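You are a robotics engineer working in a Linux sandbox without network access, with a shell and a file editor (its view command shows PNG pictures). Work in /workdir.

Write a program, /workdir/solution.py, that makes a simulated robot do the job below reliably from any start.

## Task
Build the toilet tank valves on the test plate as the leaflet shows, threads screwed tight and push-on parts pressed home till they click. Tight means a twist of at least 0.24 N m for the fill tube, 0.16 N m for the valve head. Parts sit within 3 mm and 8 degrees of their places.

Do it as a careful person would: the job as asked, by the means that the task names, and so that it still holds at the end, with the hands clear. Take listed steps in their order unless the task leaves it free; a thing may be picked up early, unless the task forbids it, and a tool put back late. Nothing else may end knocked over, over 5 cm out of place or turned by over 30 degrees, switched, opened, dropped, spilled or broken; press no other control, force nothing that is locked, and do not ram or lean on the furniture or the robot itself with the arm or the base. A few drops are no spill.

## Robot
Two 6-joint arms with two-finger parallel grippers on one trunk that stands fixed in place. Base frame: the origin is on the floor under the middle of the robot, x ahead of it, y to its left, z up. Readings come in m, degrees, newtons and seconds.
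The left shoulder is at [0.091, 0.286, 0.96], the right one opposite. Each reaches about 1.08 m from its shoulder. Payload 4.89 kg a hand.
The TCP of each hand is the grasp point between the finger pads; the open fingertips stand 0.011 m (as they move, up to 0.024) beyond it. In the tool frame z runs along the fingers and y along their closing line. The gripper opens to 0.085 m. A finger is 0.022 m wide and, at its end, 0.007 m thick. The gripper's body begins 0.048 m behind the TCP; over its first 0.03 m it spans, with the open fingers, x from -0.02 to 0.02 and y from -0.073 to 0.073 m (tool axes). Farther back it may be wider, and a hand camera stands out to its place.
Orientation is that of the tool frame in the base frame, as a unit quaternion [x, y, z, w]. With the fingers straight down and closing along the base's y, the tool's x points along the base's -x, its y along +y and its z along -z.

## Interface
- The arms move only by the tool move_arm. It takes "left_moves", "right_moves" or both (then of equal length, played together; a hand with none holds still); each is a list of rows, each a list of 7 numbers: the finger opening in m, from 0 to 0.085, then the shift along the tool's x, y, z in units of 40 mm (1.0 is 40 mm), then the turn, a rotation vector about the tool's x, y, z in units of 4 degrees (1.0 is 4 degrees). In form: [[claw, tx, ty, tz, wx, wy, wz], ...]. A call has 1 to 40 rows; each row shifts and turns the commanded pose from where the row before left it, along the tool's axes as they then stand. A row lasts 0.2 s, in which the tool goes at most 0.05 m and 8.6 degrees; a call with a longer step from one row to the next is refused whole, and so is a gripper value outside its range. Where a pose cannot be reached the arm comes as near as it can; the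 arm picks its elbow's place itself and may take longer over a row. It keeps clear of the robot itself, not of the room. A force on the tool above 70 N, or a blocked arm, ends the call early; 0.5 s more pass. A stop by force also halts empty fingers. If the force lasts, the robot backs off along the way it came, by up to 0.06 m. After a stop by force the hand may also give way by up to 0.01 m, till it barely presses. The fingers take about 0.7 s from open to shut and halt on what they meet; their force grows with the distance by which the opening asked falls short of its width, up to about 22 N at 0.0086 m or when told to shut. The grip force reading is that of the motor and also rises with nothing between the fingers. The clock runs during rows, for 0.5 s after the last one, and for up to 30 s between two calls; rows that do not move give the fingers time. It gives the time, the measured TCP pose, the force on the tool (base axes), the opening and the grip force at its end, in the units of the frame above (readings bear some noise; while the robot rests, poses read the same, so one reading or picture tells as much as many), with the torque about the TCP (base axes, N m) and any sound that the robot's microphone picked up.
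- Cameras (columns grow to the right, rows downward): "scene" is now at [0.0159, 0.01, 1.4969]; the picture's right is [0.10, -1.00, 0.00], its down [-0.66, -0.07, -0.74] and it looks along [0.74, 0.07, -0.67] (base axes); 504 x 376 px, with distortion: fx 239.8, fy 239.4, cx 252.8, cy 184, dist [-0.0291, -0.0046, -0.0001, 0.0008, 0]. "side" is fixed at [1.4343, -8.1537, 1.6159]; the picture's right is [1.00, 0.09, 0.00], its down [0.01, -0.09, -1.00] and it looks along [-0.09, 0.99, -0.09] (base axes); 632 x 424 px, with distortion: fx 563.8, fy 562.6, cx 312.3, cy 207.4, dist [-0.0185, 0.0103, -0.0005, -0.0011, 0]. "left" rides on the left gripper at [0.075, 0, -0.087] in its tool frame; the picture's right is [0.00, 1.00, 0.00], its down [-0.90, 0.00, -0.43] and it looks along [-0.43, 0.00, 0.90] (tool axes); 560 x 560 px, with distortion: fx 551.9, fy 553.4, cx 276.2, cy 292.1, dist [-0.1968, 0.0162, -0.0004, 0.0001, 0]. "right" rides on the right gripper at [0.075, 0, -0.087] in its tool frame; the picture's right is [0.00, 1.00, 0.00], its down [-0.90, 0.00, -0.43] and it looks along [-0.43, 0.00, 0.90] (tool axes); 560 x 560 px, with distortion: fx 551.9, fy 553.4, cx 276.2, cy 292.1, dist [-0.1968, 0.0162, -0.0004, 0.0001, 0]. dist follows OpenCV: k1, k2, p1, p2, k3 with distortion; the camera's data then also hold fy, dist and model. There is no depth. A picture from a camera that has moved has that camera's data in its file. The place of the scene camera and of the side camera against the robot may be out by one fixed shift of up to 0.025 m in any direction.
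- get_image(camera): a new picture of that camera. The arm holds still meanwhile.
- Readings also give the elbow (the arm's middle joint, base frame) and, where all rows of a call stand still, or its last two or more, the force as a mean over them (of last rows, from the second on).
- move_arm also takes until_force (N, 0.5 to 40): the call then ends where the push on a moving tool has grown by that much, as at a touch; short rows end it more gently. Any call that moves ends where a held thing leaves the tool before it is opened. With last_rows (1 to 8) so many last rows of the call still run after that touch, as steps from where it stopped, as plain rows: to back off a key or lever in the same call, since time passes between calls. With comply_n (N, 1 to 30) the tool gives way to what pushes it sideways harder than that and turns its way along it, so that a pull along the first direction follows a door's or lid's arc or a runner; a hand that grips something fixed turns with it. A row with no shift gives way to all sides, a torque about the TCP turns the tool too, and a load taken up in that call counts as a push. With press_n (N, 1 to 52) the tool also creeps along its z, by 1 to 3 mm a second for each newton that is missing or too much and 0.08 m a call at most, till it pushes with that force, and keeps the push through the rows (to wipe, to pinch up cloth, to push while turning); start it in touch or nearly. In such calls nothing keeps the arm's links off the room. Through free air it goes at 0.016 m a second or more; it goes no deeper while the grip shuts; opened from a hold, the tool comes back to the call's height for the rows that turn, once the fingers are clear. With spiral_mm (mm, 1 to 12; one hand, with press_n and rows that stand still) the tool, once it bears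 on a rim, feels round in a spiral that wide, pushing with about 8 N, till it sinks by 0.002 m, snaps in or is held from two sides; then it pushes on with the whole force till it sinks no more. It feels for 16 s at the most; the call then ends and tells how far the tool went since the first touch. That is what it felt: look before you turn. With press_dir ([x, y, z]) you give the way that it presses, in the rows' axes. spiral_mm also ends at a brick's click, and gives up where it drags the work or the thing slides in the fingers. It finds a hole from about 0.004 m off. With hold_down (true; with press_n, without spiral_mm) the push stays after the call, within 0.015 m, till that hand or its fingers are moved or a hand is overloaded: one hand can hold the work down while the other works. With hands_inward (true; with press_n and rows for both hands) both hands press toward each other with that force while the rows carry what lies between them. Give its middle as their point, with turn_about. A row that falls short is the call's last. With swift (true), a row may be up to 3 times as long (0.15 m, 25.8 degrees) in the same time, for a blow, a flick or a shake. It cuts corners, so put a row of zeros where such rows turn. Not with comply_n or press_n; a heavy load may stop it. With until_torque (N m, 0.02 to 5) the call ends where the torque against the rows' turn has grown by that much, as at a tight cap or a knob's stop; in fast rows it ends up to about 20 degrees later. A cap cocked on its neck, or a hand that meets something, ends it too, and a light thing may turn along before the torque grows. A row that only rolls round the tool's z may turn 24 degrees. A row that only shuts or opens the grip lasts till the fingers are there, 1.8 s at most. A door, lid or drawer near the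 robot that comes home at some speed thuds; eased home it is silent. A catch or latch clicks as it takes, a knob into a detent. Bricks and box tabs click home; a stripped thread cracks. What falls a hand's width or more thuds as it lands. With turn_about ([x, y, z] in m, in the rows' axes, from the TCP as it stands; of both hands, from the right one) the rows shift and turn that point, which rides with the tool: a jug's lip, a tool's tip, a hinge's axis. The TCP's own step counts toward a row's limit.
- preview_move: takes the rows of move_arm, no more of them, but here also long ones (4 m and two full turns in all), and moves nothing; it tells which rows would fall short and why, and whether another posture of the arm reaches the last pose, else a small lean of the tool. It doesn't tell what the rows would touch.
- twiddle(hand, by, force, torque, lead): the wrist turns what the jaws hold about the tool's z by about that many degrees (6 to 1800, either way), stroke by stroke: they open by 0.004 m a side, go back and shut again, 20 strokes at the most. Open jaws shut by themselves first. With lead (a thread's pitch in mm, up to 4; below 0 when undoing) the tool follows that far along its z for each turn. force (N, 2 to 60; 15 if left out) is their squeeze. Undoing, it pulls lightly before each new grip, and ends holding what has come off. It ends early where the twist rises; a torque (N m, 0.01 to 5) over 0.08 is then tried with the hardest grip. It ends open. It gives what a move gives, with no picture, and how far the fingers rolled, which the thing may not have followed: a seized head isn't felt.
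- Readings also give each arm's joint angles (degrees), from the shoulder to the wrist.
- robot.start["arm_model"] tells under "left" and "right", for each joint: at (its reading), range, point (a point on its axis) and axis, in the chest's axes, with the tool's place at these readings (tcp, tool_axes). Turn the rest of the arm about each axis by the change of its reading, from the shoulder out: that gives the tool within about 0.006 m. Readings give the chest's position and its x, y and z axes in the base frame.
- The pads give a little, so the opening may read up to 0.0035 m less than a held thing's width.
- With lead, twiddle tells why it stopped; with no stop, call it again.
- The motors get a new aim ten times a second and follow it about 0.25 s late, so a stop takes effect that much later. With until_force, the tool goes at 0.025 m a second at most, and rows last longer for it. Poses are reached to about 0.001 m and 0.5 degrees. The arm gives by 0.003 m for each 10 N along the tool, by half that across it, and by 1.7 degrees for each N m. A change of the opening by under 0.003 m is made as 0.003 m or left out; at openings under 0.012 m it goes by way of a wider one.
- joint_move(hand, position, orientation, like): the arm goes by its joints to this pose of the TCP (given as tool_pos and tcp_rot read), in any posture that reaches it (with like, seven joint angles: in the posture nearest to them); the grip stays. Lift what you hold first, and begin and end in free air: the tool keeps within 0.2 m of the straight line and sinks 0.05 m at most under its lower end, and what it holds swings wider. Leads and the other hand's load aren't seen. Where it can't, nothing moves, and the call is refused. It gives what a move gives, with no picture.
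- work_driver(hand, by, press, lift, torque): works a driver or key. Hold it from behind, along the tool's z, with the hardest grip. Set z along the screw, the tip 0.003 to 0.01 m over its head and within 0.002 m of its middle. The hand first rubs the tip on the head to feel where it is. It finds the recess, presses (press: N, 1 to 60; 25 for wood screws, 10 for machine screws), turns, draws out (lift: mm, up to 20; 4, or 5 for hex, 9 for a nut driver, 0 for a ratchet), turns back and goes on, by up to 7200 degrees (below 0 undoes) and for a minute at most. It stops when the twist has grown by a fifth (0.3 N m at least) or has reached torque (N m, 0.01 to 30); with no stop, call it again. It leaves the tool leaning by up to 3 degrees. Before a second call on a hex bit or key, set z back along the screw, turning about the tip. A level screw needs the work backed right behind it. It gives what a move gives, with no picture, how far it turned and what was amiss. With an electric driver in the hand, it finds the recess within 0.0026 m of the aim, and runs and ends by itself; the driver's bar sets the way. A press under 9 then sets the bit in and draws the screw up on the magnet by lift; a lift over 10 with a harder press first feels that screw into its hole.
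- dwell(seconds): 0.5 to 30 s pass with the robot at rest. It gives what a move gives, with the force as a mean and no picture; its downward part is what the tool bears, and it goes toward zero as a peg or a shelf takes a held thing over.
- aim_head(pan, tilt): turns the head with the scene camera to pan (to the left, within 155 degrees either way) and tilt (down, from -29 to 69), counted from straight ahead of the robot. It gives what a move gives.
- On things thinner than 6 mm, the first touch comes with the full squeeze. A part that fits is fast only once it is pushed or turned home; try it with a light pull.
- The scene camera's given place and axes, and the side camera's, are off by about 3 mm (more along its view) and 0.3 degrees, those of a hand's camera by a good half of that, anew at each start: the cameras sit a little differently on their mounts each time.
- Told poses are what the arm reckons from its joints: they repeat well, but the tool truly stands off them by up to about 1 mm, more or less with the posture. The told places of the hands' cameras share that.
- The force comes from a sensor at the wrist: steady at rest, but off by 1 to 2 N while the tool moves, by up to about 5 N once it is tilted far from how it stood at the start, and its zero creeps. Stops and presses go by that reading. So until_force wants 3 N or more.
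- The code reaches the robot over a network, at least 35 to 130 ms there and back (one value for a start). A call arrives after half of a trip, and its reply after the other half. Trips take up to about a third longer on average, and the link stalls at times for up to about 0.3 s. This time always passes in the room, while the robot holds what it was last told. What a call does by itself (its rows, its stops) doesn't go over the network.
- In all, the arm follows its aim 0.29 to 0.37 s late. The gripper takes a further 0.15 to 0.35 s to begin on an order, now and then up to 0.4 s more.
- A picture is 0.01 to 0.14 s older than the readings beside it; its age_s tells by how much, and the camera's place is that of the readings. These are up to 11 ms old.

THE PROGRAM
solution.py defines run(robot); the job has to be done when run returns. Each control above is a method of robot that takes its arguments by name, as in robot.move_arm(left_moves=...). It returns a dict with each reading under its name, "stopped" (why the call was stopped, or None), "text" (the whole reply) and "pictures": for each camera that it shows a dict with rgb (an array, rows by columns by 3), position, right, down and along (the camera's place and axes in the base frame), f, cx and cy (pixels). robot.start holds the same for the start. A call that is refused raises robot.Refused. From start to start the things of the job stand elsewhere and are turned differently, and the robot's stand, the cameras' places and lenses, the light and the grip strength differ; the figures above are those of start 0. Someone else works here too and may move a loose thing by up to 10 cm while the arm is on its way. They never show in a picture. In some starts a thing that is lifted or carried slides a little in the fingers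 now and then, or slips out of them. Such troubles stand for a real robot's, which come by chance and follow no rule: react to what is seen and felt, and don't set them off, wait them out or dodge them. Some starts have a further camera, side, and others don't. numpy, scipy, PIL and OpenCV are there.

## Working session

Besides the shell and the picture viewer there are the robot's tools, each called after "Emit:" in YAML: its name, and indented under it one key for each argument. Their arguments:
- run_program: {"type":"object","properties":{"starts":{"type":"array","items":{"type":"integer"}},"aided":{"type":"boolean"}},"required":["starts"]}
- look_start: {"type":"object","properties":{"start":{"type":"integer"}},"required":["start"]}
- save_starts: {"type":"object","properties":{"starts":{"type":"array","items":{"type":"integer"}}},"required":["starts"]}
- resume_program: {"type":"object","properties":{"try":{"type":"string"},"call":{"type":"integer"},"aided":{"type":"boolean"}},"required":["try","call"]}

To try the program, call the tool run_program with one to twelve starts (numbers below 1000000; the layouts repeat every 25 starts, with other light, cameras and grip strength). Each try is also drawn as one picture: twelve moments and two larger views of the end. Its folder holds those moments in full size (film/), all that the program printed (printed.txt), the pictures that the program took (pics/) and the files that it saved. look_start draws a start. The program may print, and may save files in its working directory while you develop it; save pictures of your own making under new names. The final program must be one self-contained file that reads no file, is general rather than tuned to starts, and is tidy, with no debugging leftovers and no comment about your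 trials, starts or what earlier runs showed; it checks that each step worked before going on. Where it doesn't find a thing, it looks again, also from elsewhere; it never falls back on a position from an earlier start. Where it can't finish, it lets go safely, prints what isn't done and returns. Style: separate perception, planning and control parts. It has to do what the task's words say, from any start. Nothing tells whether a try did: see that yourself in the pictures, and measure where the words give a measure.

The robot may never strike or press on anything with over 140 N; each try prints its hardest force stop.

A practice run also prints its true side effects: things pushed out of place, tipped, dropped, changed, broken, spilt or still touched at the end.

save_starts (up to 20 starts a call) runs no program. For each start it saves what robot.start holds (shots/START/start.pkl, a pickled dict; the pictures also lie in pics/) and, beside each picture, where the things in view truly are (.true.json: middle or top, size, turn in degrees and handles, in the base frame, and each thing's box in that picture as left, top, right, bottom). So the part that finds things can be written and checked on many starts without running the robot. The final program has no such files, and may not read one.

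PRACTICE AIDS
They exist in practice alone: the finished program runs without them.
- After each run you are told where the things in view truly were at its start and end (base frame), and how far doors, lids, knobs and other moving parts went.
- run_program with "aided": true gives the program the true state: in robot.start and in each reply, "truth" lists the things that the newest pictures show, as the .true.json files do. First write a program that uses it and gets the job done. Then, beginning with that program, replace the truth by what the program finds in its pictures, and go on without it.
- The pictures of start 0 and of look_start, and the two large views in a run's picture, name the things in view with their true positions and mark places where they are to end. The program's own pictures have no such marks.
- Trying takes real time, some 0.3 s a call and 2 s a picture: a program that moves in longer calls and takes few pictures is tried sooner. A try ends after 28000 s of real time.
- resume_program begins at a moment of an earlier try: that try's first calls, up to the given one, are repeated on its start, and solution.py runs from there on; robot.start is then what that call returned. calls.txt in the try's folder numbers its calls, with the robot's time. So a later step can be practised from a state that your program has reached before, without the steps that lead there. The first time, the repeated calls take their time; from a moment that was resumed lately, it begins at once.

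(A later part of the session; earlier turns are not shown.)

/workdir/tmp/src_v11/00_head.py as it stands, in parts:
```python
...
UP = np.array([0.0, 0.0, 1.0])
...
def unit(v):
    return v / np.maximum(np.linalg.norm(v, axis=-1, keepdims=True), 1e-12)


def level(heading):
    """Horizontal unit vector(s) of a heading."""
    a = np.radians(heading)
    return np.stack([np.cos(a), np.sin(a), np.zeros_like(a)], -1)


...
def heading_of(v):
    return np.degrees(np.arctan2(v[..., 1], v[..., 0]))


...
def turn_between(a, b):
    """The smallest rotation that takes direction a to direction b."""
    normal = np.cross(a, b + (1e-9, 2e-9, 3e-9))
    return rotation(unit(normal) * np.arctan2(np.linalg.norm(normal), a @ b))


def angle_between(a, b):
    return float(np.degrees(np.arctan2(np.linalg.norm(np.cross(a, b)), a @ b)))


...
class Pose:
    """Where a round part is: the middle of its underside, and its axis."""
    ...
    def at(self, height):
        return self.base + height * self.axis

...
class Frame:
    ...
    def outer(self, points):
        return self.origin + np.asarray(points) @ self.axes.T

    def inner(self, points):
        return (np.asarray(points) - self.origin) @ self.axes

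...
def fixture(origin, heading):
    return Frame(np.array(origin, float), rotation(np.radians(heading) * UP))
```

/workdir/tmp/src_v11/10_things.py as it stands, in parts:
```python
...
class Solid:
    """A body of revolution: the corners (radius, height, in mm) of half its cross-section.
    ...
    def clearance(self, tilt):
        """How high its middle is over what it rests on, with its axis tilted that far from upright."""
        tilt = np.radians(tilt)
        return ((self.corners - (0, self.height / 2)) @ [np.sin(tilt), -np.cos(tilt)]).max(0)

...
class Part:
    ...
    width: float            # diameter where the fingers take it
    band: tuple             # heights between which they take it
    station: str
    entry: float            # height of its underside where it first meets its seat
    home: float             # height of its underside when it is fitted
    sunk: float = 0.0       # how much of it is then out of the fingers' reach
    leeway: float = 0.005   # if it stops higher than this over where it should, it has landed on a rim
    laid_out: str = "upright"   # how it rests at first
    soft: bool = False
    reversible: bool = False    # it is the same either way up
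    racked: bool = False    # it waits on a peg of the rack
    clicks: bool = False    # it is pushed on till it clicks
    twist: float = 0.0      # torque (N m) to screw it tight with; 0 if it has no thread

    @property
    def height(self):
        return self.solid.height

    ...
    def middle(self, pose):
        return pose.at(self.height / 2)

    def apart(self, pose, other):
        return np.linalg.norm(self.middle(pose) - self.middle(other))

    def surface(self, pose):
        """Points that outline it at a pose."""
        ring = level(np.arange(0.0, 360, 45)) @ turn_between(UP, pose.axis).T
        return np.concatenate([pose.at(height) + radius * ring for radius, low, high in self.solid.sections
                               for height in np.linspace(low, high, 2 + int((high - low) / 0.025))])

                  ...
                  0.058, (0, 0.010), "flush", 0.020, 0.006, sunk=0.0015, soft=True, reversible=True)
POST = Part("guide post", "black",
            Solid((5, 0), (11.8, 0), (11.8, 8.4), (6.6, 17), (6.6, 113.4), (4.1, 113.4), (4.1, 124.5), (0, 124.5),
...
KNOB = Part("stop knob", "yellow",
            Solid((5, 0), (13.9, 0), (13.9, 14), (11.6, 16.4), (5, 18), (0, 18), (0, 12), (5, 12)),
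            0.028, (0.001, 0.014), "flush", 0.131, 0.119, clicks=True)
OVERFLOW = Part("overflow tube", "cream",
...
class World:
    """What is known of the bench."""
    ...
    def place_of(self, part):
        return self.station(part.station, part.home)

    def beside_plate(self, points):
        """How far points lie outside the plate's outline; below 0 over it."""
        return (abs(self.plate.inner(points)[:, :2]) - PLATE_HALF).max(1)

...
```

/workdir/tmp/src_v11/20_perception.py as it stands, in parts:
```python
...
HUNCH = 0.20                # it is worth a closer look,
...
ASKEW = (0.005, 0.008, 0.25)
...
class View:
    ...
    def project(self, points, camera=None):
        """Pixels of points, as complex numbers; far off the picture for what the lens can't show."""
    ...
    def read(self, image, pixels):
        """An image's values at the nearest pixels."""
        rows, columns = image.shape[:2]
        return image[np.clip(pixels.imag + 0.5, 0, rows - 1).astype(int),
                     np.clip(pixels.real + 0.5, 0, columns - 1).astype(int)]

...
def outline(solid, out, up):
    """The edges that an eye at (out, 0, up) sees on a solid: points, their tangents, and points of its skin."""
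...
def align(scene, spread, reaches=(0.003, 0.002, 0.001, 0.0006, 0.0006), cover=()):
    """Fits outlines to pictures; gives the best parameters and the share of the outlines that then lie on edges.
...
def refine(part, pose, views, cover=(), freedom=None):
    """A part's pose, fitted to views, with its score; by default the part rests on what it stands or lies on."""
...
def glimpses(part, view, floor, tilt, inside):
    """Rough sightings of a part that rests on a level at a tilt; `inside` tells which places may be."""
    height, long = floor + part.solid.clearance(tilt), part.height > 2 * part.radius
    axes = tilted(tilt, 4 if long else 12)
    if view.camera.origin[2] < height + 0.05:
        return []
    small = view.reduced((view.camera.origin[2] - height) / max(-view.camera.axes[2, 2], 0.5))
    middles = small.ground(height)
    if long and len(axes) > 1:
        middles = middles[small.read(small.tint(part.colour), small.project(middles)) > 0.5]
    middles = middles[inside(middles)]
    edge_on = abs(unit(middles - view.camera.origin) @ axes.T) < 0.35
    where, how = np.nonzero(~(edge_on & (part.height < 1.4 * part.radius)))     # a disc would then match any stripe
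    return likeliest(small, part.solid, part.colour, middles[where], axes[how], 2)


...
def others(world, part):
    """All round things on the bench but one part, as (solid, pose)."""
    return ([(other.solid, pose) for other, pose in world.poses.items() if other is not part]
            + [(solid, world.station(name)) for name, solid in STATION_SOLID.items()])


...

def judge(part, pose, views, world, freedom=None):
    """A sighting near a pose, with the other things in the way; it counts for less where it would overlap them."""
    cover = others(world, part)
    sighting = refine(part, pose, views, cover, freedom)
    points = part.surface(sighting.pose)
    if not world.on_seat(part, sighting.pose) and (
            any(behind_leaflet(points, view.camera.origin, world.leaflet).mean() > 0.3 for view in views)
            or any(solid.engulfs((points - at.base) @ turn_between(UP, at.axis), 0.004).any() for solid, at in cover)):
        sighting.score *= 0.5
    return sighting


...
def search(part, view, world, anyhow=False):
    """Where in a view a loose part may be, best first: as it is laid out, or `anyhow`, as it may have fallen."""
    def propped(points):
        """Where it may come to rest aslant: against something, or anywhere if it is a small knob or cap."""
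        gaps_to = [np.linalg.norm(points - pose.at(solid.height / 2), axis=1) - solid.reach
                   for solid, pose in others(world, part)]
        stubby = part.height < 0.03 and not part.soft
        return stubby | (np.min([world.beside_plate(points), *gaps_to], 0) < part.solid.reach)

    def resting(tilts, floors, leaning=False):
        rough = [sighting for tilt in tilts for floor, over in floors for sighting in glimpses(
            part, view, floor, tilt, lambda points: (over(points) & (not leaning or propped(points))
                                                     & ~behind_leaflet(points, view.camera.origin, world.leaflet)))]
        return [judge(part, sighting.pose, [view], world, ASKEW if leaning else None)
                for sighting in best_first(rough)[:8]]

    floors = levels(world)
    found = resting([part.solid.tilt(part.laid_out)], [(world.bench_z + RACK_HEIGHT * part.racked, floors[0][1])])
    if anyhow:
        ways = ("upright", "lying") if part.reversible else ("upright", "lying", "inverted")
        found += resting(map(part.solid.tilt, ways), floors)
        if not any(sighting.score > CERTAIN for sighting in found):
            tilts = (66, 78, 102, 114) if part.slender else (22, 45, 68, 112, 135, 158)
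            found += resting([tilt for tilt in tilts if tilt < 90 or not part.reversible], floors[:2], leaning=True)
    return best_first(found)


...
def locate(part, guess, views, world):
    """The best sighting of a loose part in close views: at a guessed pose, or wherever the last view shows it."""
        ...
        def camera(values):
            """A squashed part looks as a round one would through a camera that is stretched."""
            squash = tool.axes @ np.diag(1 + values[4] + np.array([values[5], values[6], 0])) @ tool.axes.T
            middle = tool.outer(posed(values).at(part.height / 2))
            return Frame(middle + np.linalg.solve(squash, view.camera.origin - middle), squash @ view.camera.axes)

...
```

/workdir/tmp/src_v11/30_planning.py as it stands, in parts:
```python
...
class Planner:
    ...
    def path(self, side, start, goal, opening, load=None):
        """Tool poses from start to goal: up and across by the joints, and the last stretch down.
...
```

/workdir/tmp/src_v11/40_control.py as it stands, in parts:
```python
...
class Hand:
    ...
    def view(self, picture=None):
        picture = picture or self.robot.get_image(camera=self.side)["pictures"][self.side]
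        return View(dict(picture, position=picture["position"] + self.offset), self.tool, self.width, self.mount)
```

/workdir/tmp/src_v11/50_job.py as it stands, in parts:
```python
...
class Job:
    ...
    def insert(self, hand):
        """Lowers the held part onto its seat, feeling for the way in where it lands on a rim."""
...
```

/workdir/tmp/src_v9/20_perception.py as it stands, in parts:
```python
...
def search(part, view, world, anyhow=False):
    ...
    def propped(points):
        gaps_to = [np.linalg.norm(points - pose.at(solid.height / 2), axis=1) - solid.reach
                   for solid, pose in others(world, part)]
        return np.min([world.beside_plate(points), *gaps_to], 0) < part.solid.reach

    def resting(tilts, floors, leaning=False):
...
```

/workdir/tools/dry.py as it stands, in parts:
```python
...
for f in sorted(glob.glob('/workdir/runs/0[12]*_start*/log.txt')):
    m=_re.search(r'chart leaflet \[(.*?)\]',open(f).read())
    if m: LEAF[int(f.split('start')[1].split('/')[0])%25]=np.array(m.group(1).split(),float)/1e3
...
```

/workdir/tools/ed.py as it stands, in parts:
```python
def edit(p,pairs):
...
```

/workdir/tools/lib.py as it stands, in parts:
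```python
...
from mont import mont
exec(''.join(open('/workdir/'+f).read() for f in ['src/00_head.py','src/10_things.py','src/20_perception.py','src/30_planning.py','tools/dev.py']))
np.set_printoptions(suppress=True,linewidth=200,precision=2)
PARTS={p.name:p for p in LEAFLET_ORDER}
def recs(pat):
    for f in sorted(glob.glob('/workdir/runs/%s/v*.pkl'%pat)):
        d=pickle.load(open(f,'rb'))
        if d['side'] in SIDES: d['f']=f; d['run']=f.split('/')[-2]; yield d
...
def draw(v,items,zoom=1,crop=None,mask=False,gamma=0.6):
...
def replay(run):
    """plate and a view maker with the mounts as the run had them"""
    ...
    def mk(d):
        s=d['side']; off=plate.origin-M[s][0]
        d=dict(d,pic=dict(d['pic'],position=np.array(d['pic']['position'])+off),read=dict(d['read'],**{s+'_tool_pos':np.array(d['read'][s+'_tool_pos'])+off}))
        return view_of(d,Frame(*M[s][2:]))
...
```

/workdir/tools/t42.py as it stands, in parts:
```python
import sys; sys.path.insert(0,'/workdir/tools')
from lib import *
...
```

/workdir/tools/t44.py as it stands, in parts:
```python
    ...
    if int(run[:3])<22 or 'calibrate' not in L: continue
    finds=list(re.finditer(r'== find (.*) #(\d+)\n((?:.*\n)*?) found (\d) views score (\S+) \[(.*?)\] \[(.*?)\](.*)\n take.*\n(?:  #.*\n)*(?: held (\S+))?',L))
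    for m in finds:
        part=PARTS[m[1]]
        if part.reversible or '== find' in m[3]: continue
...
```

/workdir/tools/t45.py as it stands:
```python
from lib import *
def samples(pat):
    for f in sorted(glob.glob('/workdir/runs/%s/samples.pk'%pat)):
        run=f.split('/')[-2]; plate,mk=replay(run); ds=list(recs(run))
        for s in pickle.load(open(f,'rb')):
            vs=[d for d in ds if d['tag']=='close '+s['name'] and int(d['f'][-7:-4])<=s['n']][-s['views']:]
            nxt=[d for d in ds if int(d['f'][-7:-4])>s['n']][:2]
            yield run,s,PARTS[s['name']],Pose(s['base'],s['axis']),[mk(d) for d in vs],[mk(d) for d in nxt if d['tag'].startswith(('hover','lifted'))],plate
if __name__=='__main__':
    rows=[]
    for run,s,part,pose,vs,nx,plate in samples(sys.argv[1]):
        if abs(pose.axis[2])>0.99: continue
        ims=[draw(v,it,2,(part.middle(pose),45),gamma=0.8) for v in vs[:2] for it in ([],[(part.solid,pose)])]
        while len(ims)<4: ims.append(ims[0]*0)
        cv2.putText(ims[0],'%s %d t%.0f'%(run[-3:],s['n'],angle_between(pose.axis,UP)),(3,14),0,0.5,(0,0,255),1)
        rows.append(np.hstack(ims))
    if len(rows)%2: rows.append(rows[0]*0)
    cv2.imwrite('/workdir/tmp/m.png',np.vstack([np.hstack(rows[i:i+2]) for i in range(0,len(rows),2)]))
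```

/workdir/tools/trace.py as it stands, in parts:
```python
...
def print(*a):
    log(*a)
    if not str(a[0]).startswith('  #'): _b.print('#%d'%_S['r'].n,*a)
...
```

View /workdir/tmp/m.png

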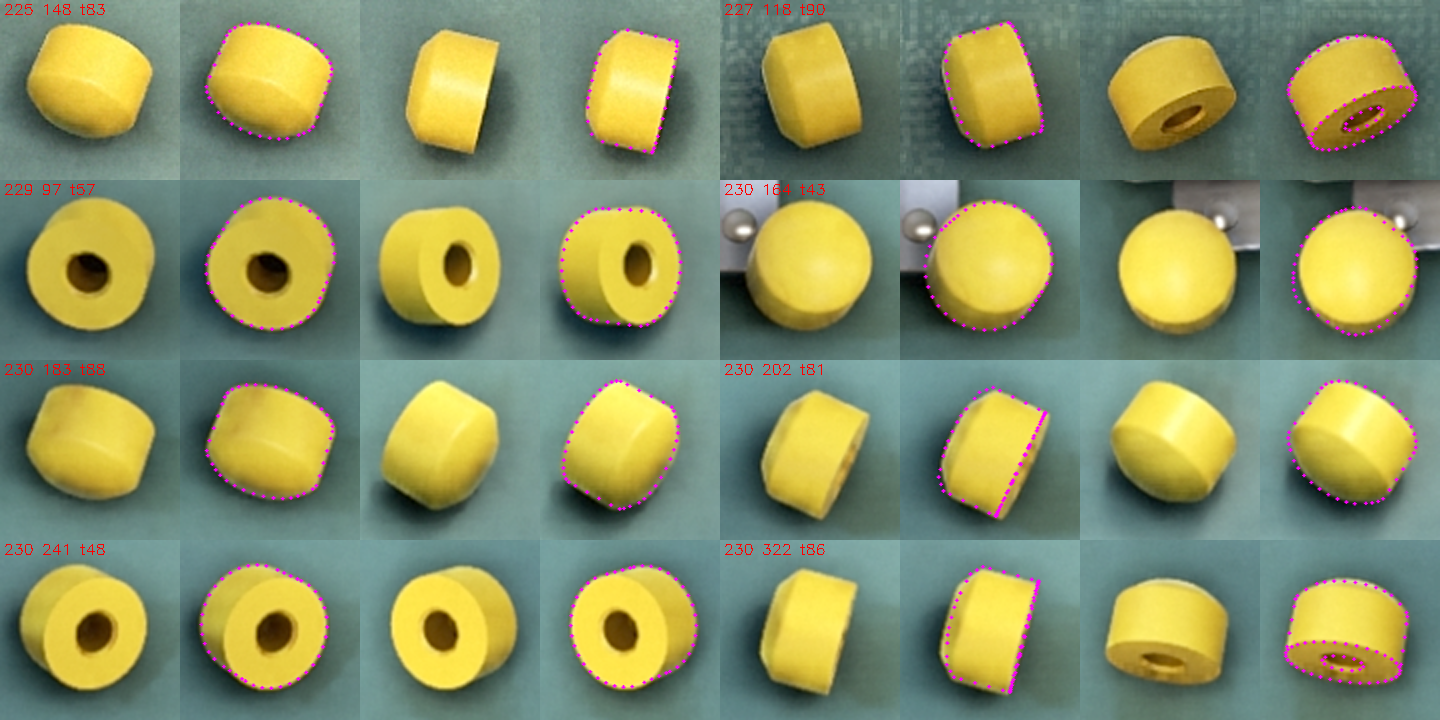

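```bash
cd /workdir; cat > tools/t46.py <<'E'
from t45 import *
def mouth(part,pose,views):
    r=part.solid.corners[0,0]*1e3; disc=Solid((0,0),(r,0),(r,0.1),(0,0.1))
    f=[v for v in views if unit(v.camera.origin-pose.base)@pose.axis<-0.25]
    return align(lambda values:[(v,v.camera,disc,Pose(pose.base+values)) for v in f],[0.0005]*3,(0.001,0.0006))[1] if f else None
from collections import defaultdict
G=defaultdict(list)
for run,s,part,pose,vs,nx,plate in samples(sys.argv[1]):
    r=[]
    for p in (pose,Pose(pose.at(part.height),-pose.axis)):
        q=refine(part,p,vs); m=mouth(part,q.pose,vs); r+=['%.2f/%s'%(q.score,'  - ' if m is None else '%.2f'%m)]
    t=angle_between(pose.axis,UP)
    G[part.name,'up' if t<5 else 'inv' if t>175 else 'odd'].append(('%s.%d t%.0f '%(run[-3:],s['n'],t) if 5<=t<=175 else '')+' v '.join(r))
for k in sorted(G): print(k,' | '.join(G[k]))
E
python tools/t46.py '041*'; for f in $(grep -l "PUSH from top" runs/0[23]*/log.txt); do echo $f; grep -B9 -A7 "PUSH from top" $f | cut -c1-170; done | head -80
```

```text
('stop knob', 'inv') 0.74/0.88 v 0.40/  -  | 0.91/0.86 v 0.69/  -  | 0.96/1.00 v 0.55/  -  | 0.98/1.00 v 0.43/  -  | 0.98/1.00 v 0.68/  -  | 0.92/0.97 v 0.53/  -  | 0.90/0.88 v 0.46/  -  | 0.94/0.89 v 0.45/  -  | 0.90/0.80 v 0.46/  -  | 0.93/0.94 v 0.44/  -  | 0.93/1.00 v 0.40/  -  | 0.96/1.00 v 0.44/  -  | 0.87/0.68 v 0.34/  -  | 0.93/1.00 v 0.44/  -  | 0.91/0.92 v 0.48/  -  | 0.99/1.00 v 0.46/  -  | 0.98/1.00 v 0.35/  -  | 0.92/0.91 v 0.70/  - 
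('stop knob', 'odd') 225.148 t83 0.98/  -  v 0.43/0.40 | 227.118 t90 0.86/0.26 v 0.51/  -  | 229.97 t57 0.91/  -  v 0.63/0.39 | 230.164 t43 0.73/  -  v 0.43/0.17 | 230.183 t88 0.91/  -  v 0.49/0.27 | 230.202 t81 0.75/  -  v 0.42/0.04 | 230.241 t48 0.97/  -  v 0.83/0.65 | 230.322 t86 0.74/0.34 v 0.50/  - 
('stop knob', 'up') 0.98/  -  v 0.54/0.12 | 0.91/  -  v 0.53/0.08 | 0.99/  -  v 0.51/0.27 | 0.98/  -  v 0.55/0.25 | 1.00/  -  v 0.55/0.06 | 1.00/  -  v 0.55/0.10 | 1.00/  -  v 0.52/0.13 | 1.00/  -  v 0.58/0.23 | 1.00/  -  v 0.55/0.10 | 1.00/  -  v 0.58/0.15 | 0.99/  -  v 0.55/0.35 | 0.96/  -  v 0.53/0.12 | 0.97/  -  v 0.54/0.28 | 0.99/  -  v 0.54/0.08 | 0.99/  -  v 0.51/0.21 | 0.96/  -  v 0.45/0.00 | 0.94/  -  v 0.52/0.07 | 1.00/  -  v 0.49/0.02 | 1.00/  -  v 0.52/0.05 | 0.93/  -  v 0.56/0.05 | 0.99/  -  v 0.50/0.03 | 0.99/  -  v 0.52/0.00 | 1.00/  -  v 0.55/0.19 | 0.95/  -  v 0.52/0.03
('valve cap', 'inv') 0.78/0.71 v 0.37/  -  | 0.72/0.61 v 0.48/  -  | 0.80/0.68 v 0.33/  -  | 0.85/0.79 v 0.28/  -  | 0.80/0.68 v 0.35/  -  | 0.82/0.65 v 0.40/  -  | 0.86/0.76 v 0.38/  -  | 0.84/0.65 v 0.46/  - 
('valve cap', 'up') 0.70/  -  v 0.30/0.29 | 0.98/  -  v 0.38/0.34 | 0.98/  -  v 0.33/0.27 | 0.98/  -  v 0.35/0.28 | 0.99/  -  v 0.25/0.18 | 0.85/  -  v 0.35/0.43 | 0.93/  -  v 0.34/0.27 | 1.00/  -  v 0.37/0.29 | 0.98/  -  v 0.35/0.41 | 0.92/  -  v 0.35/0.41 | 0.90/  -  v 0.36/0.42 | 0.99/  -  v 0.37/0.31 | 0.80/  -  v 0.35/0.36 | 0.99/  -  v 0.30/0.23 | 0.86/  -  v 0.40/0.41 | 0.92/  -  v 0.33/0.30
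('valve head', 'inv') 0.74/0.88 v 0.30/  -  | 0.78/0.91 v 0.33/  - 
('valve head', 'up') 0.83/  -  v 0.49/0.55 | 0.84/  -  v 0.49/0.67 | 0.87/  -  v 0.47/0.61 | 0.88/  -  v 0.51/0.70 | 0.83/  -  v 0.43/0.57 | 0.83/  -  v 0.49/0.54 | 0.84/  -  v 0.50/0.55 | 0.83/  -  v 0.45/0.56 | 0.82/  -  v 0.52/0.63 | 0.90/  -  v 0.53/0.60
runs/028_start40/log.txt
  #239 819s r 7 {'until_force': 6} [0.7812, -0.3336, 0.7656] F [-0.7, 0.5, 0.6] Tz 0.04 w 0.0444 0.1  
  #241 824s r 7 {'until_force': 12} [0.7814, -0.3335, 0.7956] F [-0.6, 0.5, -0.2] Tz 0.02 w 0.0276 21.3  
 held 0.96 moved [ 0.3 -0.1  0.2] 0.0 
  #244 831s r 2 {'until_force': 8} [0.821, -0.0861, 0.9341] F [-0.4, 0.4, 0.4] Tz 0.05 w 0.0276 21.9  
 held 0.96 moved [-0.1  0.  -0. ] 0.0 
  #247 836s r 14 {'until_force': 4} [0.8204, -0.0858, 0.9123] F [-0.6, 0.4, 1.5] Tz 0.04 w 0.0276 22.3 row 12 (right hand): FORCE 
 inserted [ 0.2 -0.1  1.3]
  #248 838s r 5 {'press_n': 15} [0.8207, -0.0856, 0.912] F [-2.0, 0.0, 14.3] Tz 0.03 w 0.0276 21.8  
  #249 840s r 5 {'press_n': 21} [0.8207, -0.0851, 0.9082] F [-1.0, -0.2, 16.7] Tz 0.03 w 0.0276 21.8  
PUSH from top stop knob
  #253 850s r 14 {'until_force': 4} [0.821, -0.0856, 0.9286] F [-0.5, 0.3, 0.9] Tz 0.05 w 0.0 17.9 row 12 (right hand): FORCE 
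  #254 852s r 5 {'press_n': 22} [0.8208, -0.0852, 0.9274] F [-3.5, -1.3, 21.3] Tz 0.04 w 0.0 11.7  ['heard: snap']
 seated 0.84 [0.1 0.  0.3] 
== find overflow tube #257
 locate 0.99 1 (array([ 50.3, 250.3, -18. ]), array([  0.,   0., 100.])) 
 found 1 views score 0.99 [ 50.3 250.3 -18. ] [  0.   0. 100.] 
 take left tilt 20 h 105 x 0 d 12 open 43 spot None cost 0.3
runs/032_start84/log.txt
  #258 774s r 7 {'until_force': 6} [0.7721, -0.4346, 0.7648] F [1.3, 0.3, 0.4] Tz 0.0 w 0.0444 0.0  
  #260 778s r 7 {'until_force': 12} [0.7721, -0.4345, 0.7948] F [1.1, -0.1, -0.9] Tz -0.03 w 0.0281 24.4  
 held 1.00 moved [ 0.1 -0.   0.2] 0.0 
  #263 784s r 2 {'until_force': 8} [0.8209, -0.1853, 0.9316] F [1.3, -0.1, 0.1] Tz 0.01 w 0.0281 24.6  
 held 1.00 moved [ 0.1 -0.   0.2] 0.0 
  #266 788s r 14 {'until_force': 4} [0.8203, -0.1851, 0.9113] F [0.8, 0.4, 1.3] Tz -0.03 w 0.0281 24.8 row 12 (right hand): FORCE 
 inserted [-0.1  0.   1.1]
  #267 790s r 5 {'press_n': 15} [0.8206, -0.185, 0.9111] F [-1.0, -0.2, 14.8] Tz -0.03 w 0.0281 25.0  
  #268 792s r 5 {'press_n': 21} [0.8209, -0.1846, 0.9065] F [0.8, -0.6, 15.5] Tz 0.0 w 0.0281 24.7  
PUSH from top stop knob
  #272 800s r 14 {'until_force': 4} [0.8209, -0.1858, 0.9285] F [0.6, 0.1, 1.2] Tz 0.0 w 0.0 15.1 row 12 (right hand): FORCE 
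  #273 801s r 5 {'press_n': 22} [0.8208, -0.1857, 0.9272] F [-3.0, -1.1, 20.2] Tz -0.01 w 0.0 15.2  ['heard: snap']
 seated 0.93 [-0.   0.2 -0.2] 
== find overflow tube #276
 locate 0.98 1 (array([ 49.2, 249.7, -18. ]), array([  0.,   0., 100.])) 
 found 1 views score 0.98 [ 49.2 249.7 -18. ] [  0.   0. 100.] 
 take right tilt 20 h 105 x 0 d 12 open 43 spot None cost 0.3
runs/032_start87/log.txt
  #266 800s r 2 {'until_force': 8} [0.8201, -0.0337, 0.9332] F [0.7, 0.3, 1.7] Tz 0.01 w 0.0281 25.0  
 held 0.73 moved [0.1 0.  0.1] 0.0 
  #269 804s r 14 {'until_force': 4} [0.821, -0.0337, 0.9222] F [0.0, 0.2, 2.1] Tz 0.02 w 0.0281 24.7 row 6 (right hand): FORCE 
SPIRAL stop knob [ 0.7  0.2 11. ]
  #270 807s r 5 {'press_n': 8, 'spiral_mm': 5} [0.82, -0.0341, 0.9126] F [-0.1, -0.1, 1.9] Tz 0.01 w 0.0281 24.3 row 5 (right hand): it sank and bears again, or is held f
  #271 808s r 7 {'until_force': 4} [0.8199, -0.0341, 0.9126] F [0.4, -0.1, 2.3] Tz 0.02 w 0.0281 24.7 row 3 (right hand): FORCE 
 inserted [-0.2 -0.2  1.4]
  #272 810s r 5 {'press_n': 15} [0.8201, -0.0341, 0.9122] F [-1.6, -0.9, 15.2] Tz 0.01 w 0.0281 25.0  
  #273 812s r 5 {'press_n': 21} [0.8206, -0.0338, 0.9077] F [-0.7, 0.0, 16.0] Tz 0.0 w 0.0281 23.9  
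PUSH from top stop knob
  #277 820s r 14 {'until_force': 4} [0.82, -0.0339, 0.9298] F [0.2, 0.5, 2.0] Tz 0.02 w 0.0 15.5 row 13 (right hand): FORCE 
  #278 822s r 5 {'press_n': 22} [0.8198, -0.0338, 0.9285] F [-2.7, -1.0, 20.6] Tz 0.0 w 0.0 15.2  ['heard: snap']
 seated 0.88 [ 0.1 -0.1 -0.3] 
== find overflow tube #281
 locate 0.97 1 (array([ 49.7, 250. , -18. ]), array([ -0.,  -0., 100.])) 
 found 1 views score 0.97 [ 49.7 250.  -18. ] [ -0.  -0. 100.] 
 take left tilt 10 h 105 x 0 d 12 open 43 spot None cost 0.3
runs/037_start214/log.txt
  #254 773s r 2 {'until_force': 8} [0.8206, -0.0861, 0.9321] F [0.4, -0.4, -0.2] Tz 0.02 w 0.0281 23.0  
 held 0.96 moved [0.3 0.  0.3] 0.0 
  #257 776s r 14 {'until_force': 4} [0.8209, -0.0848, 0.9207] F [0.0, -0.5, 1.3] Tz 0.0 w 0.0281 22.6 row 8 (right hand): FORCE 
SPIRAL stop knob [ 0.2  0.7 10. ]
  #258 779s r 5 {'press_n': 8, 'spiral_mm': 5} [0.8206, -0.085, 0.9121] F [-0.2, -0.5, 0.8] Tz 0.01 w 0.0281 22.4 row 5 (right hand): it sank and bears again, or is held 
  #259 781s r 7 {'until_force': 4} [0.8205, -0.0851, 0.9121] F [0.0, -0.4, 1.0] Tz 0.01 w 0.0281 22.4 row 3 (right hand): FORCE 
 inserted [-0.1  0.5  1.4]
  #260 782s r 5 {'press_n': 15} [0.8207, -0.085, 0.9117] F [-2.4, -1.4, 14.2] Tz 0.01 w 0.0281 22.6  
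  #261 784s r 5 {'press_n': 21} [0.8216, -0.0849, 0.906] F [-2.1, -1.9, 15.8] Tz 0.0 w 0.0275 22.8  
PUSH from top stop knob
  #265 792s r 14 {'until_force': 4} [0.8207, -0.0853, 0.9292] F [0.1, -0.8, 1.1] Tz 0.01 w 0.0 13.2 row 12 (right hand): FORCE 
  #266 794s r 5 {'press_n': 22} [0.821, -0.0853, 0.9281] F [-2.8, -1.9, 21.7] Tz 0.01 w 0.0 13.3  ['heard: snap']
 seated 0.86 [ 0.  -0.  -0.2] 
== find overflow tube #269
 locate 0.96 1 (array([ 49.7, 250. , -18. ]), array([  0.,   0., 100.])) 
 found 1 views score 0.96 [ 49.7 250.  -18. ] [  0.   0. 100.] 
 take left tilt 20 h 105 x 0 d 12 open 43 spot None cost 0.3
```

```bash
cd /workdir; cat > tools/t47.py <<'E'
from t45 import *
def pit(pose,view,h=0.015,rin=(0,0.002,0.004),rout=0.010,q=25):
    if unit(view.camera.origin-pose.base)@pose.axis<0.3: return None
    ring=level(np.arange(0.0,360,30))@turn_between(UP,pose.axis).T
    def tones(r): return view.read(view.tones,view.project(pose.at(h)+r*ring)).mean(-1)
    return np.percentile(tones(rout),q)-np.percentile(np.concatenate([tones(r) for r in rin]),20)
if __name__=='__main__':
    from collections import defaultdict
    G=defaultdict(list)
    for run,s,part,pose,vs,nx,plate in samples('041*'):
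        if part is not KNOB: continue
        t=angle_between(pose.axis,UP); wrong=(run[-3:],s['n']) in (('229',97),('230',241))
        fl=refine(part,Pose(pose.at(part.height),-pose.axis),vs).pose
        for p,bad in ((pose,wrong),(fl,not wrong)):
            r=[pit(p,v) for v in vs]; r=[x for x in r if x is not None]
            if r: G['wrong' if bad else 'right'].append(('%s.%d:'%(run[-3:],s['n']) if 5<t<175 else '')+'%.2f'%max(r))
    for k in G: print(k,' '.join(G[k]))
    # upright knobs in the ordinary runs: close, hover and fitted views
    import re
    R=defaultdict(list)
    for f in sorted(glob.glob('/workdir/runs/03*/log.txt')):
        run=f.split('/')[-2]; L=open(f).read()
        m=re.search(r'== find stop knob #(\d+)\n(?:.*\n)*? found \d views score \S+ \[(.*?)\] \[(.*?)\]',L)
        if not m: continue
        try: plate,mk=replay(run)
        except Exception: continue
        pose=Pose(plate.outer(np.array(m[2].split(),float)/1e3),unit(np.array(m[3].split(),float)))
        ds=[d for d in recs(run) if int(d['f'][-7:-4])>int(m[1])]
        for tag,p in (('close stop knob',pose),('hover stop knob',pose),('fitted stop knob',World(plate).place_of(KNOB))):
            d=next((d for d in ds if d['tag']==tag),None)
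            if d:
                v=mk(d); s=refine(KNOB,p,[v]); x=pit(s.pose,v)
                if x is not None and s.score>0.6: R[tag].append((round(float(x),2),run))
    for k in R: print(k,len(R[k]),sorted(R[k])[-4:],np.median([x for x,_ in R[k]]))
E
time python tools/t47.py
```

```text
right -0.11 -0.08 225.148:-0.27 -0.06 -0.11 -0.08 -0.08 -0.05 -0.04 -0.00 -0.03 -0.14 -0.08 -0.11 -0.13 -0.15 -0.06 -0.10 -0.04 -0.03 -0.05 -0.07 -0.09 -0.06 230.164:-0.07 230.183:-0.14 230.202:-0.29 -0.04
wrong 1.78 1.62 1.23 1.56 1.16 1.20 1.14 1.81 227.118:0.42 1.40 1.44 1.41 1.37 1.63 1.56 1.83 229.97:1.12 1.37 1.40 1.61 230.241:1.30 230.322:0.42
close stop knob 79 [(-0.04, '038_start197'), (-0.03, '033_start96'), (-0.02, '038_start195'), (-0.01, '030_start58')] -0.08
hover stop knob 78 [(0.14, '038_start195'), (0.16, '038_start191'), (0.2, '031_start70'), (0.21, '031_start79')] 0.025
fitted stop knob 79 [(-0.02, '030_start58'), (-0.02, '033_start184'), (-0.02, '038_start197'), (-0.0, '037_start222')] -0.08
real	1m15.893s
user	1m8.893s
sys	0m5.701s
```

```bash
cd /workdir; python - <<'E'
import glob,re,numpy as np
from collections import defaultdict
R=defaultdict(list)
for f in glob.glob('/workdir/runs/03*/log.txt'):
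    cur=None
    for l in open(f):
        if l.startswith('== find'): cur=l[8:].split(' #')[0]
        if l.startswith(' inserted'): R[cur].append(float(l.strip()[10:-1].split()[2]))
for k in ('valve cap','guide post','stop knob','overflow tube'): print(k,len(R[k]),np.percentile(R[k],[0,5,50,95,100]).round(1))
import sys; sys.path.insert(0,'/workdir/tools')
from ed import edit
edit('src/20_perception.py',[('''def judge(part, pose, views, world, freedom=None):
    """A sighting near a pose, with the other things in the way; it counts for less where it would overlap them."""
    cover = others(world, part)
    sighting = refine(part, pose, views, cover, freedom)
    points = part.surface(sighting.pose)
''','''def pitted(pose, view):
    """Whether a view shows the knob's dark bore where a pose has its dome; the two ends are alike in outline."""
    ring = level(np.arange(0.0, 360, 30)) @ turn_between(UP, pose.axis).T
    spots = pose.at(KNOB.height - 0.003) + np.array([0, 0.002, 0.004, 0.010])[:, None, None] * ring
    tones = view.read(view.tones, view.project(spots)).mean(-1)
    return (unit(view.camera.origin - pose.base) @ pose.axis > 0.3
            and np.percentile(tones[-1], 25) - np.percentile(tones[:-1], 20) > 0.33)


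def judge(part, pose, views, world, freedom=None):
    """A sighting near a pose, with the other things in the way; it counts for less where it would overlap them."""
    cover = others(world, part)
    sighting = refine(part, pose, views, cover, freedom)
    if part is KNOB and any(pitted(sighting.pose, view) for view in views):
        sighting.score *= 0.5
    points = part.surface(sighting.pose)
''')])
E
cat > tools/t48.py <<'E'
from t45 import *
rows=[]
for run,s,part,pose,vs,nx,plate in samples(sys.argv[1]):
    if part is not KNOB or abs(pose.axis[2])>0.99: continue
    w=World(plate); w.fallen.add(KNOB)
    g=search(KNOB,vs[0],w,True)[0]; a=locate(KNOB,g.pose,vs[:1],w); b=locate(KNOB,a.pose,vs,w)
    print(run,s['n'],'was %.0f'%angle_between(pose.axis,UP),['%.2f t%.0f'%(x.score,angle_between(x.pose.axis,UP)) for x in (g,a,b)])
    ims=[draw(v,[(part.solid,b.pose)],2,(part.middle(pose),45),gamma=0.8) for v in vs[:2]]
    cv2.putText(ims[0],'%s %d'%(run[-3:],s['n']),(3,14),0,0.5,(0,0,255),1); rows.append(np.hstack(ims))
while len(rows)%4: rows.append(rows[0]*0)
cv2.imwrite('/workdir/tmp/m.png',np.vstack([np.hstack(rows[i:i+4]) for i in range(0,len(rows),4)]))
E
python tools/t48.py '041*'
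```

```text
valve cap 79 [-0.3  1.   1.5  1.9  3.4]
guide post 79 [-1.5 -0.5  1.3  1.7  3.8]
stop knob 79 [-1.5  0.9  1.3  1.7  2. ]
overflow tube 79 [0.  0.8 1.2 1.6 3. ]
041_start225 148 was 83 ['0.94 t90', '0.94 t89', '0.98 t83']
041_start227 118 was 90 ['0.72 t72', '0.72 t72', '0.86 t90']
041_start229 97 was 57 ['0.82 t133', '0.80 t133', '0.77 t132']
041_start230 164 was 43 ['0.87 t43', '0.87 t43', '0.73 t43']
041_start230 183 was 88 ['0.86 t90', '0.93 t89', '0.92 t88']
041_start230 202 was 81 ['0.55 t69', '0.57 t69', '0.70 t85']
041_start230 241 was 48 ['0.89 t131', '0.89 t131', '0.85 t132']
041_start230 322 was 86 ['0.68 t67', '0.66 t67', '0.51 t67']
```

View /workdir/tmp/m.png

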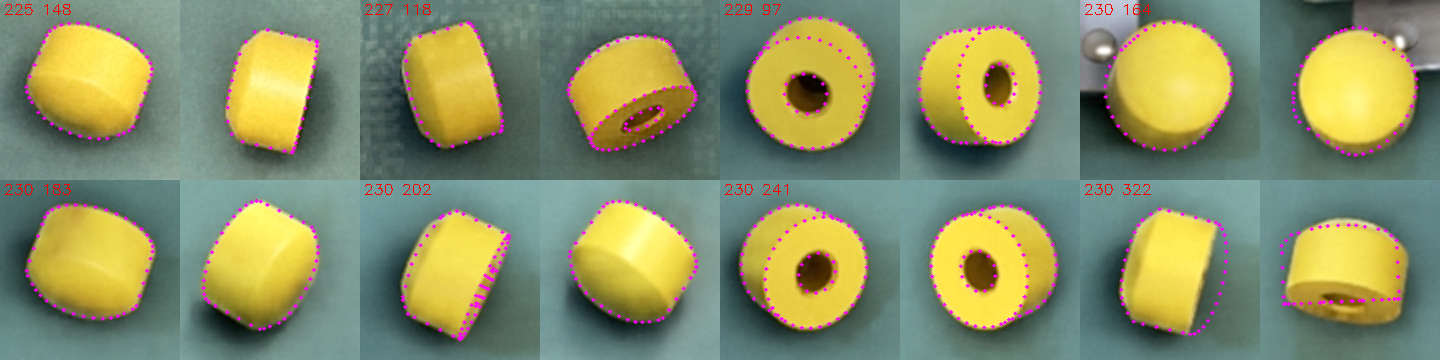

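```bash
cd /workdir; cat > tools/t49.py <<'E'
from t45 import *
import lib
for run,s,part,pose,vs,nx,plate in samples('041_start230'):
    if s['n'] not in (322,202): continue
    w=World(plate); w.fallen.add(KNOB); print(s['n'],len(vs),'run pose',np.round(plate.inner(KNOB.middle(pose))*1e3),pose.axis)
    for v in vs:
        print(' run pose here',['%.2f'%refine(KNOB,pose,[v],(),f).score for f in (None,ASKEW)],pitted(pose,v))
        print(' ',[('%.2f'%x.score,'t%.0f'%angle_between(x.pose.axis,UP),'off%.0f'%angle_between(x.pose.axis,pose.axis),'P' if pitted(x.pose,v) else '') for x in search(KNOB,v,w,True)[:8]])
    print(' both',[(('%.2f'%x.score),angle_between(x.pose.axis,UP)) for x in (refine(KNOB,pose,vs,(),f) for f in (None,ASKEW))])
E
python tools/t49.py; grep -A8 "== find stop knob #3[01]" runs/041_start230/log.txt | grep -v "  #" | cut -c1-170
```

```text
202 2 run pose [ -33. -273.  -11.] [0.41 0.9  0.15]
 run pose here ['0.69', '0.65'] False
  [('0.55', 't69', 'off95', ''), ('0.51', 't19', 'off94', ''), ('0.46', 't24', 'off83', ''), ('0.45', 't156', 'off82', ''), ('0.41', 't73', 'off153', ''), ('0.40', 't90', 'off90', ''), ('0.39', 't46', 'off123', ''), ('0.37', 't0', 'off81', '')]
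 run pose here ['0.89', '0.92'] False
  [('0.90', 't82', 'off1', ''), ('0.84', 't43', 'off122', ''), ('0.78', 't33', 'off114', ''), ('0.73', 't21', 'off61', ''), ('0.61', 't48', 'off56', ''), ('0.61', 't155', 'off118', ''), ('0.55', 't137', 'off139', ''), ('0.54', 't0', 'off81', '')]
 both [('0.75', 81.41839001640143), ('0.74', 81.62125879812248)]
322 2 run pose [  22. -326.  -12.] [0.44 0.89 0.06]
 run pose here ['0.86', '0.86'] False
  [('0.68', 't67', 'off23', ''), ('0.52', 't19', 'off93', ''), ('0.46', 't77', 'off164', ''), ('0.43', 't47', 'off129', ''), ('0.40', 't44', 'off98', ''), ('0.37', 't0', 'off86', ''), ('0.36', 't24', 'off109', ''), ('0.35', 't90', 'off80', '')]
 run pose here ['0.85', '0.86'] False
  [('0.91', 't48', 'off39', ''), ('0.72', 't90', 'off175', ''), ('0.68', 't69', 'off122', ''), ('0.68', 't18', 'off100', ''), ('0.65', 't44', 'off87', ''), ('0.62', 't68', 'off122', ''), ('0.58', 't0', 'off86', ''), ('0.54', 't20', 'off90', '')]
 both [('0.74', 86.46132444174712), ('0.75', 86.4637295831137)]
== find stop knob #316
 locate 0.79 1 (array([  16.5, -332.5,  -10.2]), array([42.9, 88.9, 16.2])) err [-1.9  1.3  4.7] tilt 87
 locate 0.75 2 (array([  17.8, -334.2,  -12.3]), array([44.2, 89.5,  6.3])) err [-0.5 -0.4  1.8] tilt 87
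 found 2 views score 0.75 [  17.8 -334.2  -12.3] [44.2 89.5  6.3] err [-0.5 -0.4  1.8] tilt 87
SAMPLE stop knob true tilt 87 found 86 off 85
 take right tilt -50 h 5 x -6 d 0 open 44 spot (array([ -20., -300.,  -26.]), array([  0.,   0., 100.])) cost 2.6
```

```bash
cd /workdir; cat > tools/t50.py <<'E'
# false knob sightings in survey views
from lib import *
import re
n=0; F=[]
for f in sorted(glob.glob('/workdir/runs/03[78]*/log.txt'))[::2]:
    run=f.split('/')[-2]; L=open(f).read(); plate,mk=replay(run); w=World(plate)
    w.leaflet=fixture(plate.outer(np.array(re.search(r'chart leaflet \[(.*?)\]',L)[1].split(),float)/1e3),heading_of(plate.axes[:,0]))
    for m in re.finditer(r'== find (.*) #(\d+)\n(?:.*\n)*? found \d views score \S+ \[(.*?)\] \[(.*?)\]',L):
        w.poses.setdefault(PARTS[m[1]],Pose(plate.outer(np.array(m[3].split(),float)/1e3),unit(np.array(m[4].split(),float))))
    k=w.poses.pop(KNOB)
    for d in [d for d in recs(run) if d['tag']=='survey'][-6:]:
        n+=1; F+=[round(s.score,2) for s in search(KNOB,mk(d),w,True) if KNOB.apart(s.pose,k)>0.11 and s.score>HUNCH][:1]
print(n,sorted(F))
E
OMP_NUM_THREADS=1 python tools/t50.py > tmp/f_before.txt &
sleep 5; python - <<'E'
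import sys; sys.path.insert(0,'/workdir/tools')
from ed import edit
edit('src/20_perception.py',[('''        """Where it may come to rest aslant: against something, or anywhere if it is a small knob or cap."""
''','''        """Where it may come to rest aslant, against something."""
'''),('''        stubby = part.height < 0.03 and not part.soft
        return stubby | (np.min([world.beside_plate(points), *gaps_to], 0) < part.solid.reach)
''','''        return np.min([world.beside_plate(points), *gaps_to], 0) < part.solid.reach
'''),('''        found += resting(map(part.solid.tilt, ways), floors)
''','''        found += resting([*map(part.solid.tilt, ways), *part.perches], floors)
'''),('(part.height < 1.4 * part.radius)','(part.height < 1.2 * part.radius)')])
edit('src/10_things.py',[('''    soft: bool = False
''','''    perches: tuple = ()     # tilts at which it can also come to rest, on a chamfer
    soft: bool = False
'''),('''"flush", 0.131, 0.119, clicks=True)''','''"flush", 0.131, 0.119, perches=(131,), clicks=True)''')])
E
OMP_NUM_THREADS=1 python tools/t48.py '041*'; OMP_NUM_THREADS=1 python tools/t50.py; wait; cat tmp/f_before.txt
```

```text
041_start225 148 was 83 ['0.94 t90', '0.94 t89', '0.90 t86']
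041_start227 118 was 90 ['0.91 t90', '0.93 t89', '0.86 t90']
041_start229 97 was 57 ['0.63 t0', '0.63 t0', '0.79 t131']
041_start230 164 was 43 ['0.62 t0', '0.60 t0', '0.94 t10']
041_start230 183 was 88 ['0.86 t90', '0.93 t89', '0.92 t88']
041_start230 202 was 81 ['0.66 t90', '0.66 t90', '0.70 t90']
041_start230 241 was 48 ['0.52 t0', '0.47 t0', '0.87 t131']
041_start230 322 was 86 ['0.70 t88', '0.86 t86', '0.74 t86']
72 [np.float64(0.21), np.float64(0.22), np.float64(0.24), np.float64(0.27), np.float64(0.31), np.float64(0.33), np.float64(0.38), np.float64(0.5)]
72 [np.float64(0.22), np.float64(0.23), np.float64(0.26), np.float64(0.31), np.float64(0.31), np.float64(0.33), np.float64(0.38)]
```

View /workdir/tmp/m.png

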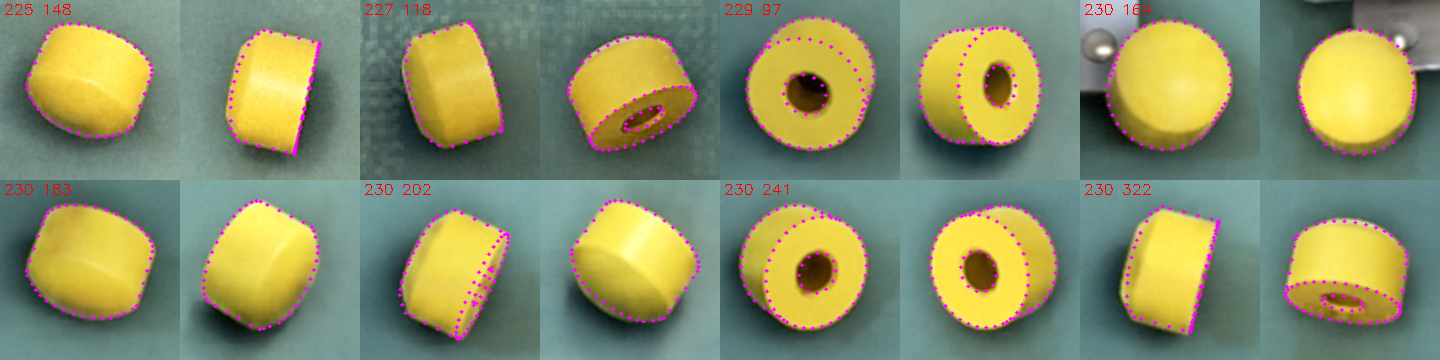

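```bash
cd /workdir; cat > tools/t51.py <<'E'
from t45 import *
for run,s,part,pose,vs,nx,plate in samples('041_start2[23][90]'):
    if (run[-3:],s['n']) not in (('229',97),('230',241)): continue
    w=World(plate); w.fallen.add(KNOB); true=locate(KNOB,search(KNOB,vs[0],w,True)[0].pose,vs,w).pose
    print(run,'middle over bench %.1f model %.1f'%((KNOB.middle(true)[2]-w.bench_z)*1e3,KNOB.solid.clearance(131)*1e3))
    for v in vs:
        for tilt in (0,90,131,180):
            print('  ',tilt,[('%.2f'%g.score,'off%.0f'%angle_between(g.pose.axis,true.axis),'%.2f'%judge(KNOB,g.pose,[v],w).score) for g in glimpses(KNOB,v,w.bench_z,tilt,lambda p:np.ones(len(p),bool))])
        print(' ',[('%.2f'%x.score,'t%.0f'%angle_between(x.pose.axis,UP),'off%.0f'%angle_between(x.pose.axis,true.axis)) for x in search(KNOB,v,w,True)[:8]])
E
python tools/t51.py
```

```text
041_start229 middle over bench 12.9 model 13.8
   0 [('0.88', 'off131', '0.63'), ('0.27', 'off131', '0.22')]
   90 [('0.79', 'off139', '0.52'), ('0.79', 'off117', '0.38')]
   131 [('0.86', 'off10', '0.57'), ('0.68', 'off45', '0.34')]
   180 [('0.79', 'off49', '0.35')]
  [('0.63', 't0', 'off131'), ('0.57', 't131', 'off9'), ('0.52', 't90', 'off139'), ('0.38', 't90', 'off117'), ('0.35', 't180', 'off49'), ('0.34', 't131', 'off45'), ('0.22', 't0', 'off131')]
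   0 [('0.82', 'off131', '0.29'), ('0.15', 'off131', '0.30')]
   90 [('0.84', 'off98', '0.50'), ('0.77', 'off124', '0.49')]
   131 [('0.74', 'off2', '0.83'), ('0.72', 'off48', '0.40')]
   180 [('0.67', 'off49', '0.39')]
  [('0.83', 't131', 'off1'), ('0.50', 't90', 'off98'), ('0.49', 't90', 'off124'), ('0.40', 't131', 'off48'), ('0.39', 't180', 'off49'), ('0.30', 't0', 'off131'), ('0.29', 't0', 'off131')]
041_start230 middle over bench 13.0 model 13.8
   0 [('0.87', 'off131', '0.52'), ('0.36', 'off131', '0.10')]
   90 [('0.83', 'off110', '0.36'), ('0.73', 'off132', '0.39')]
   131 [('0.82', 'off20', '0.43'), ('0.70', 'off15', '0.43')]
   180 [('0.73', 'off49', '0.26'), ('0.13', 'off49', '0.18')]
  [('0.52', 't0', 'off131'), ('0.43', 't131', 'off15'), ('0.43', 't131', 'off20'), ('0.39', 't90', 'off132'), ('0.36', 't90', 'off110'), ('0.26', 't180', 'off49'), ('0.18', 't180', 'off49'), ('0.10', 't0', 'off131')]
   0 [('0.85', 'off131', '0.49'), ('0.28', 'off131', '0.09')]
   90 [('0.86', 'off106', '0.46'), ('0.82', 'off129', '0.45')]
   131 [('0.87', 'off3', '0.88'), ('0.80', 'off38', '0.32')]
   180 [('0.76', 'off49', '0.33'), ('0.14', 'off49', '0.10')]
  [('0.88', 't131', 'off2'), ('0.49', 't0', 'off131'), ('0.46', 't90', 'off106'), ('0.45', 't90', 'off129'), ('0.33', 't180', 'off49'), ('0.32', 't131', 'off38'), ('0.10', 't180', 'off49'), ('0.09', 't0', 'off131')]
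```

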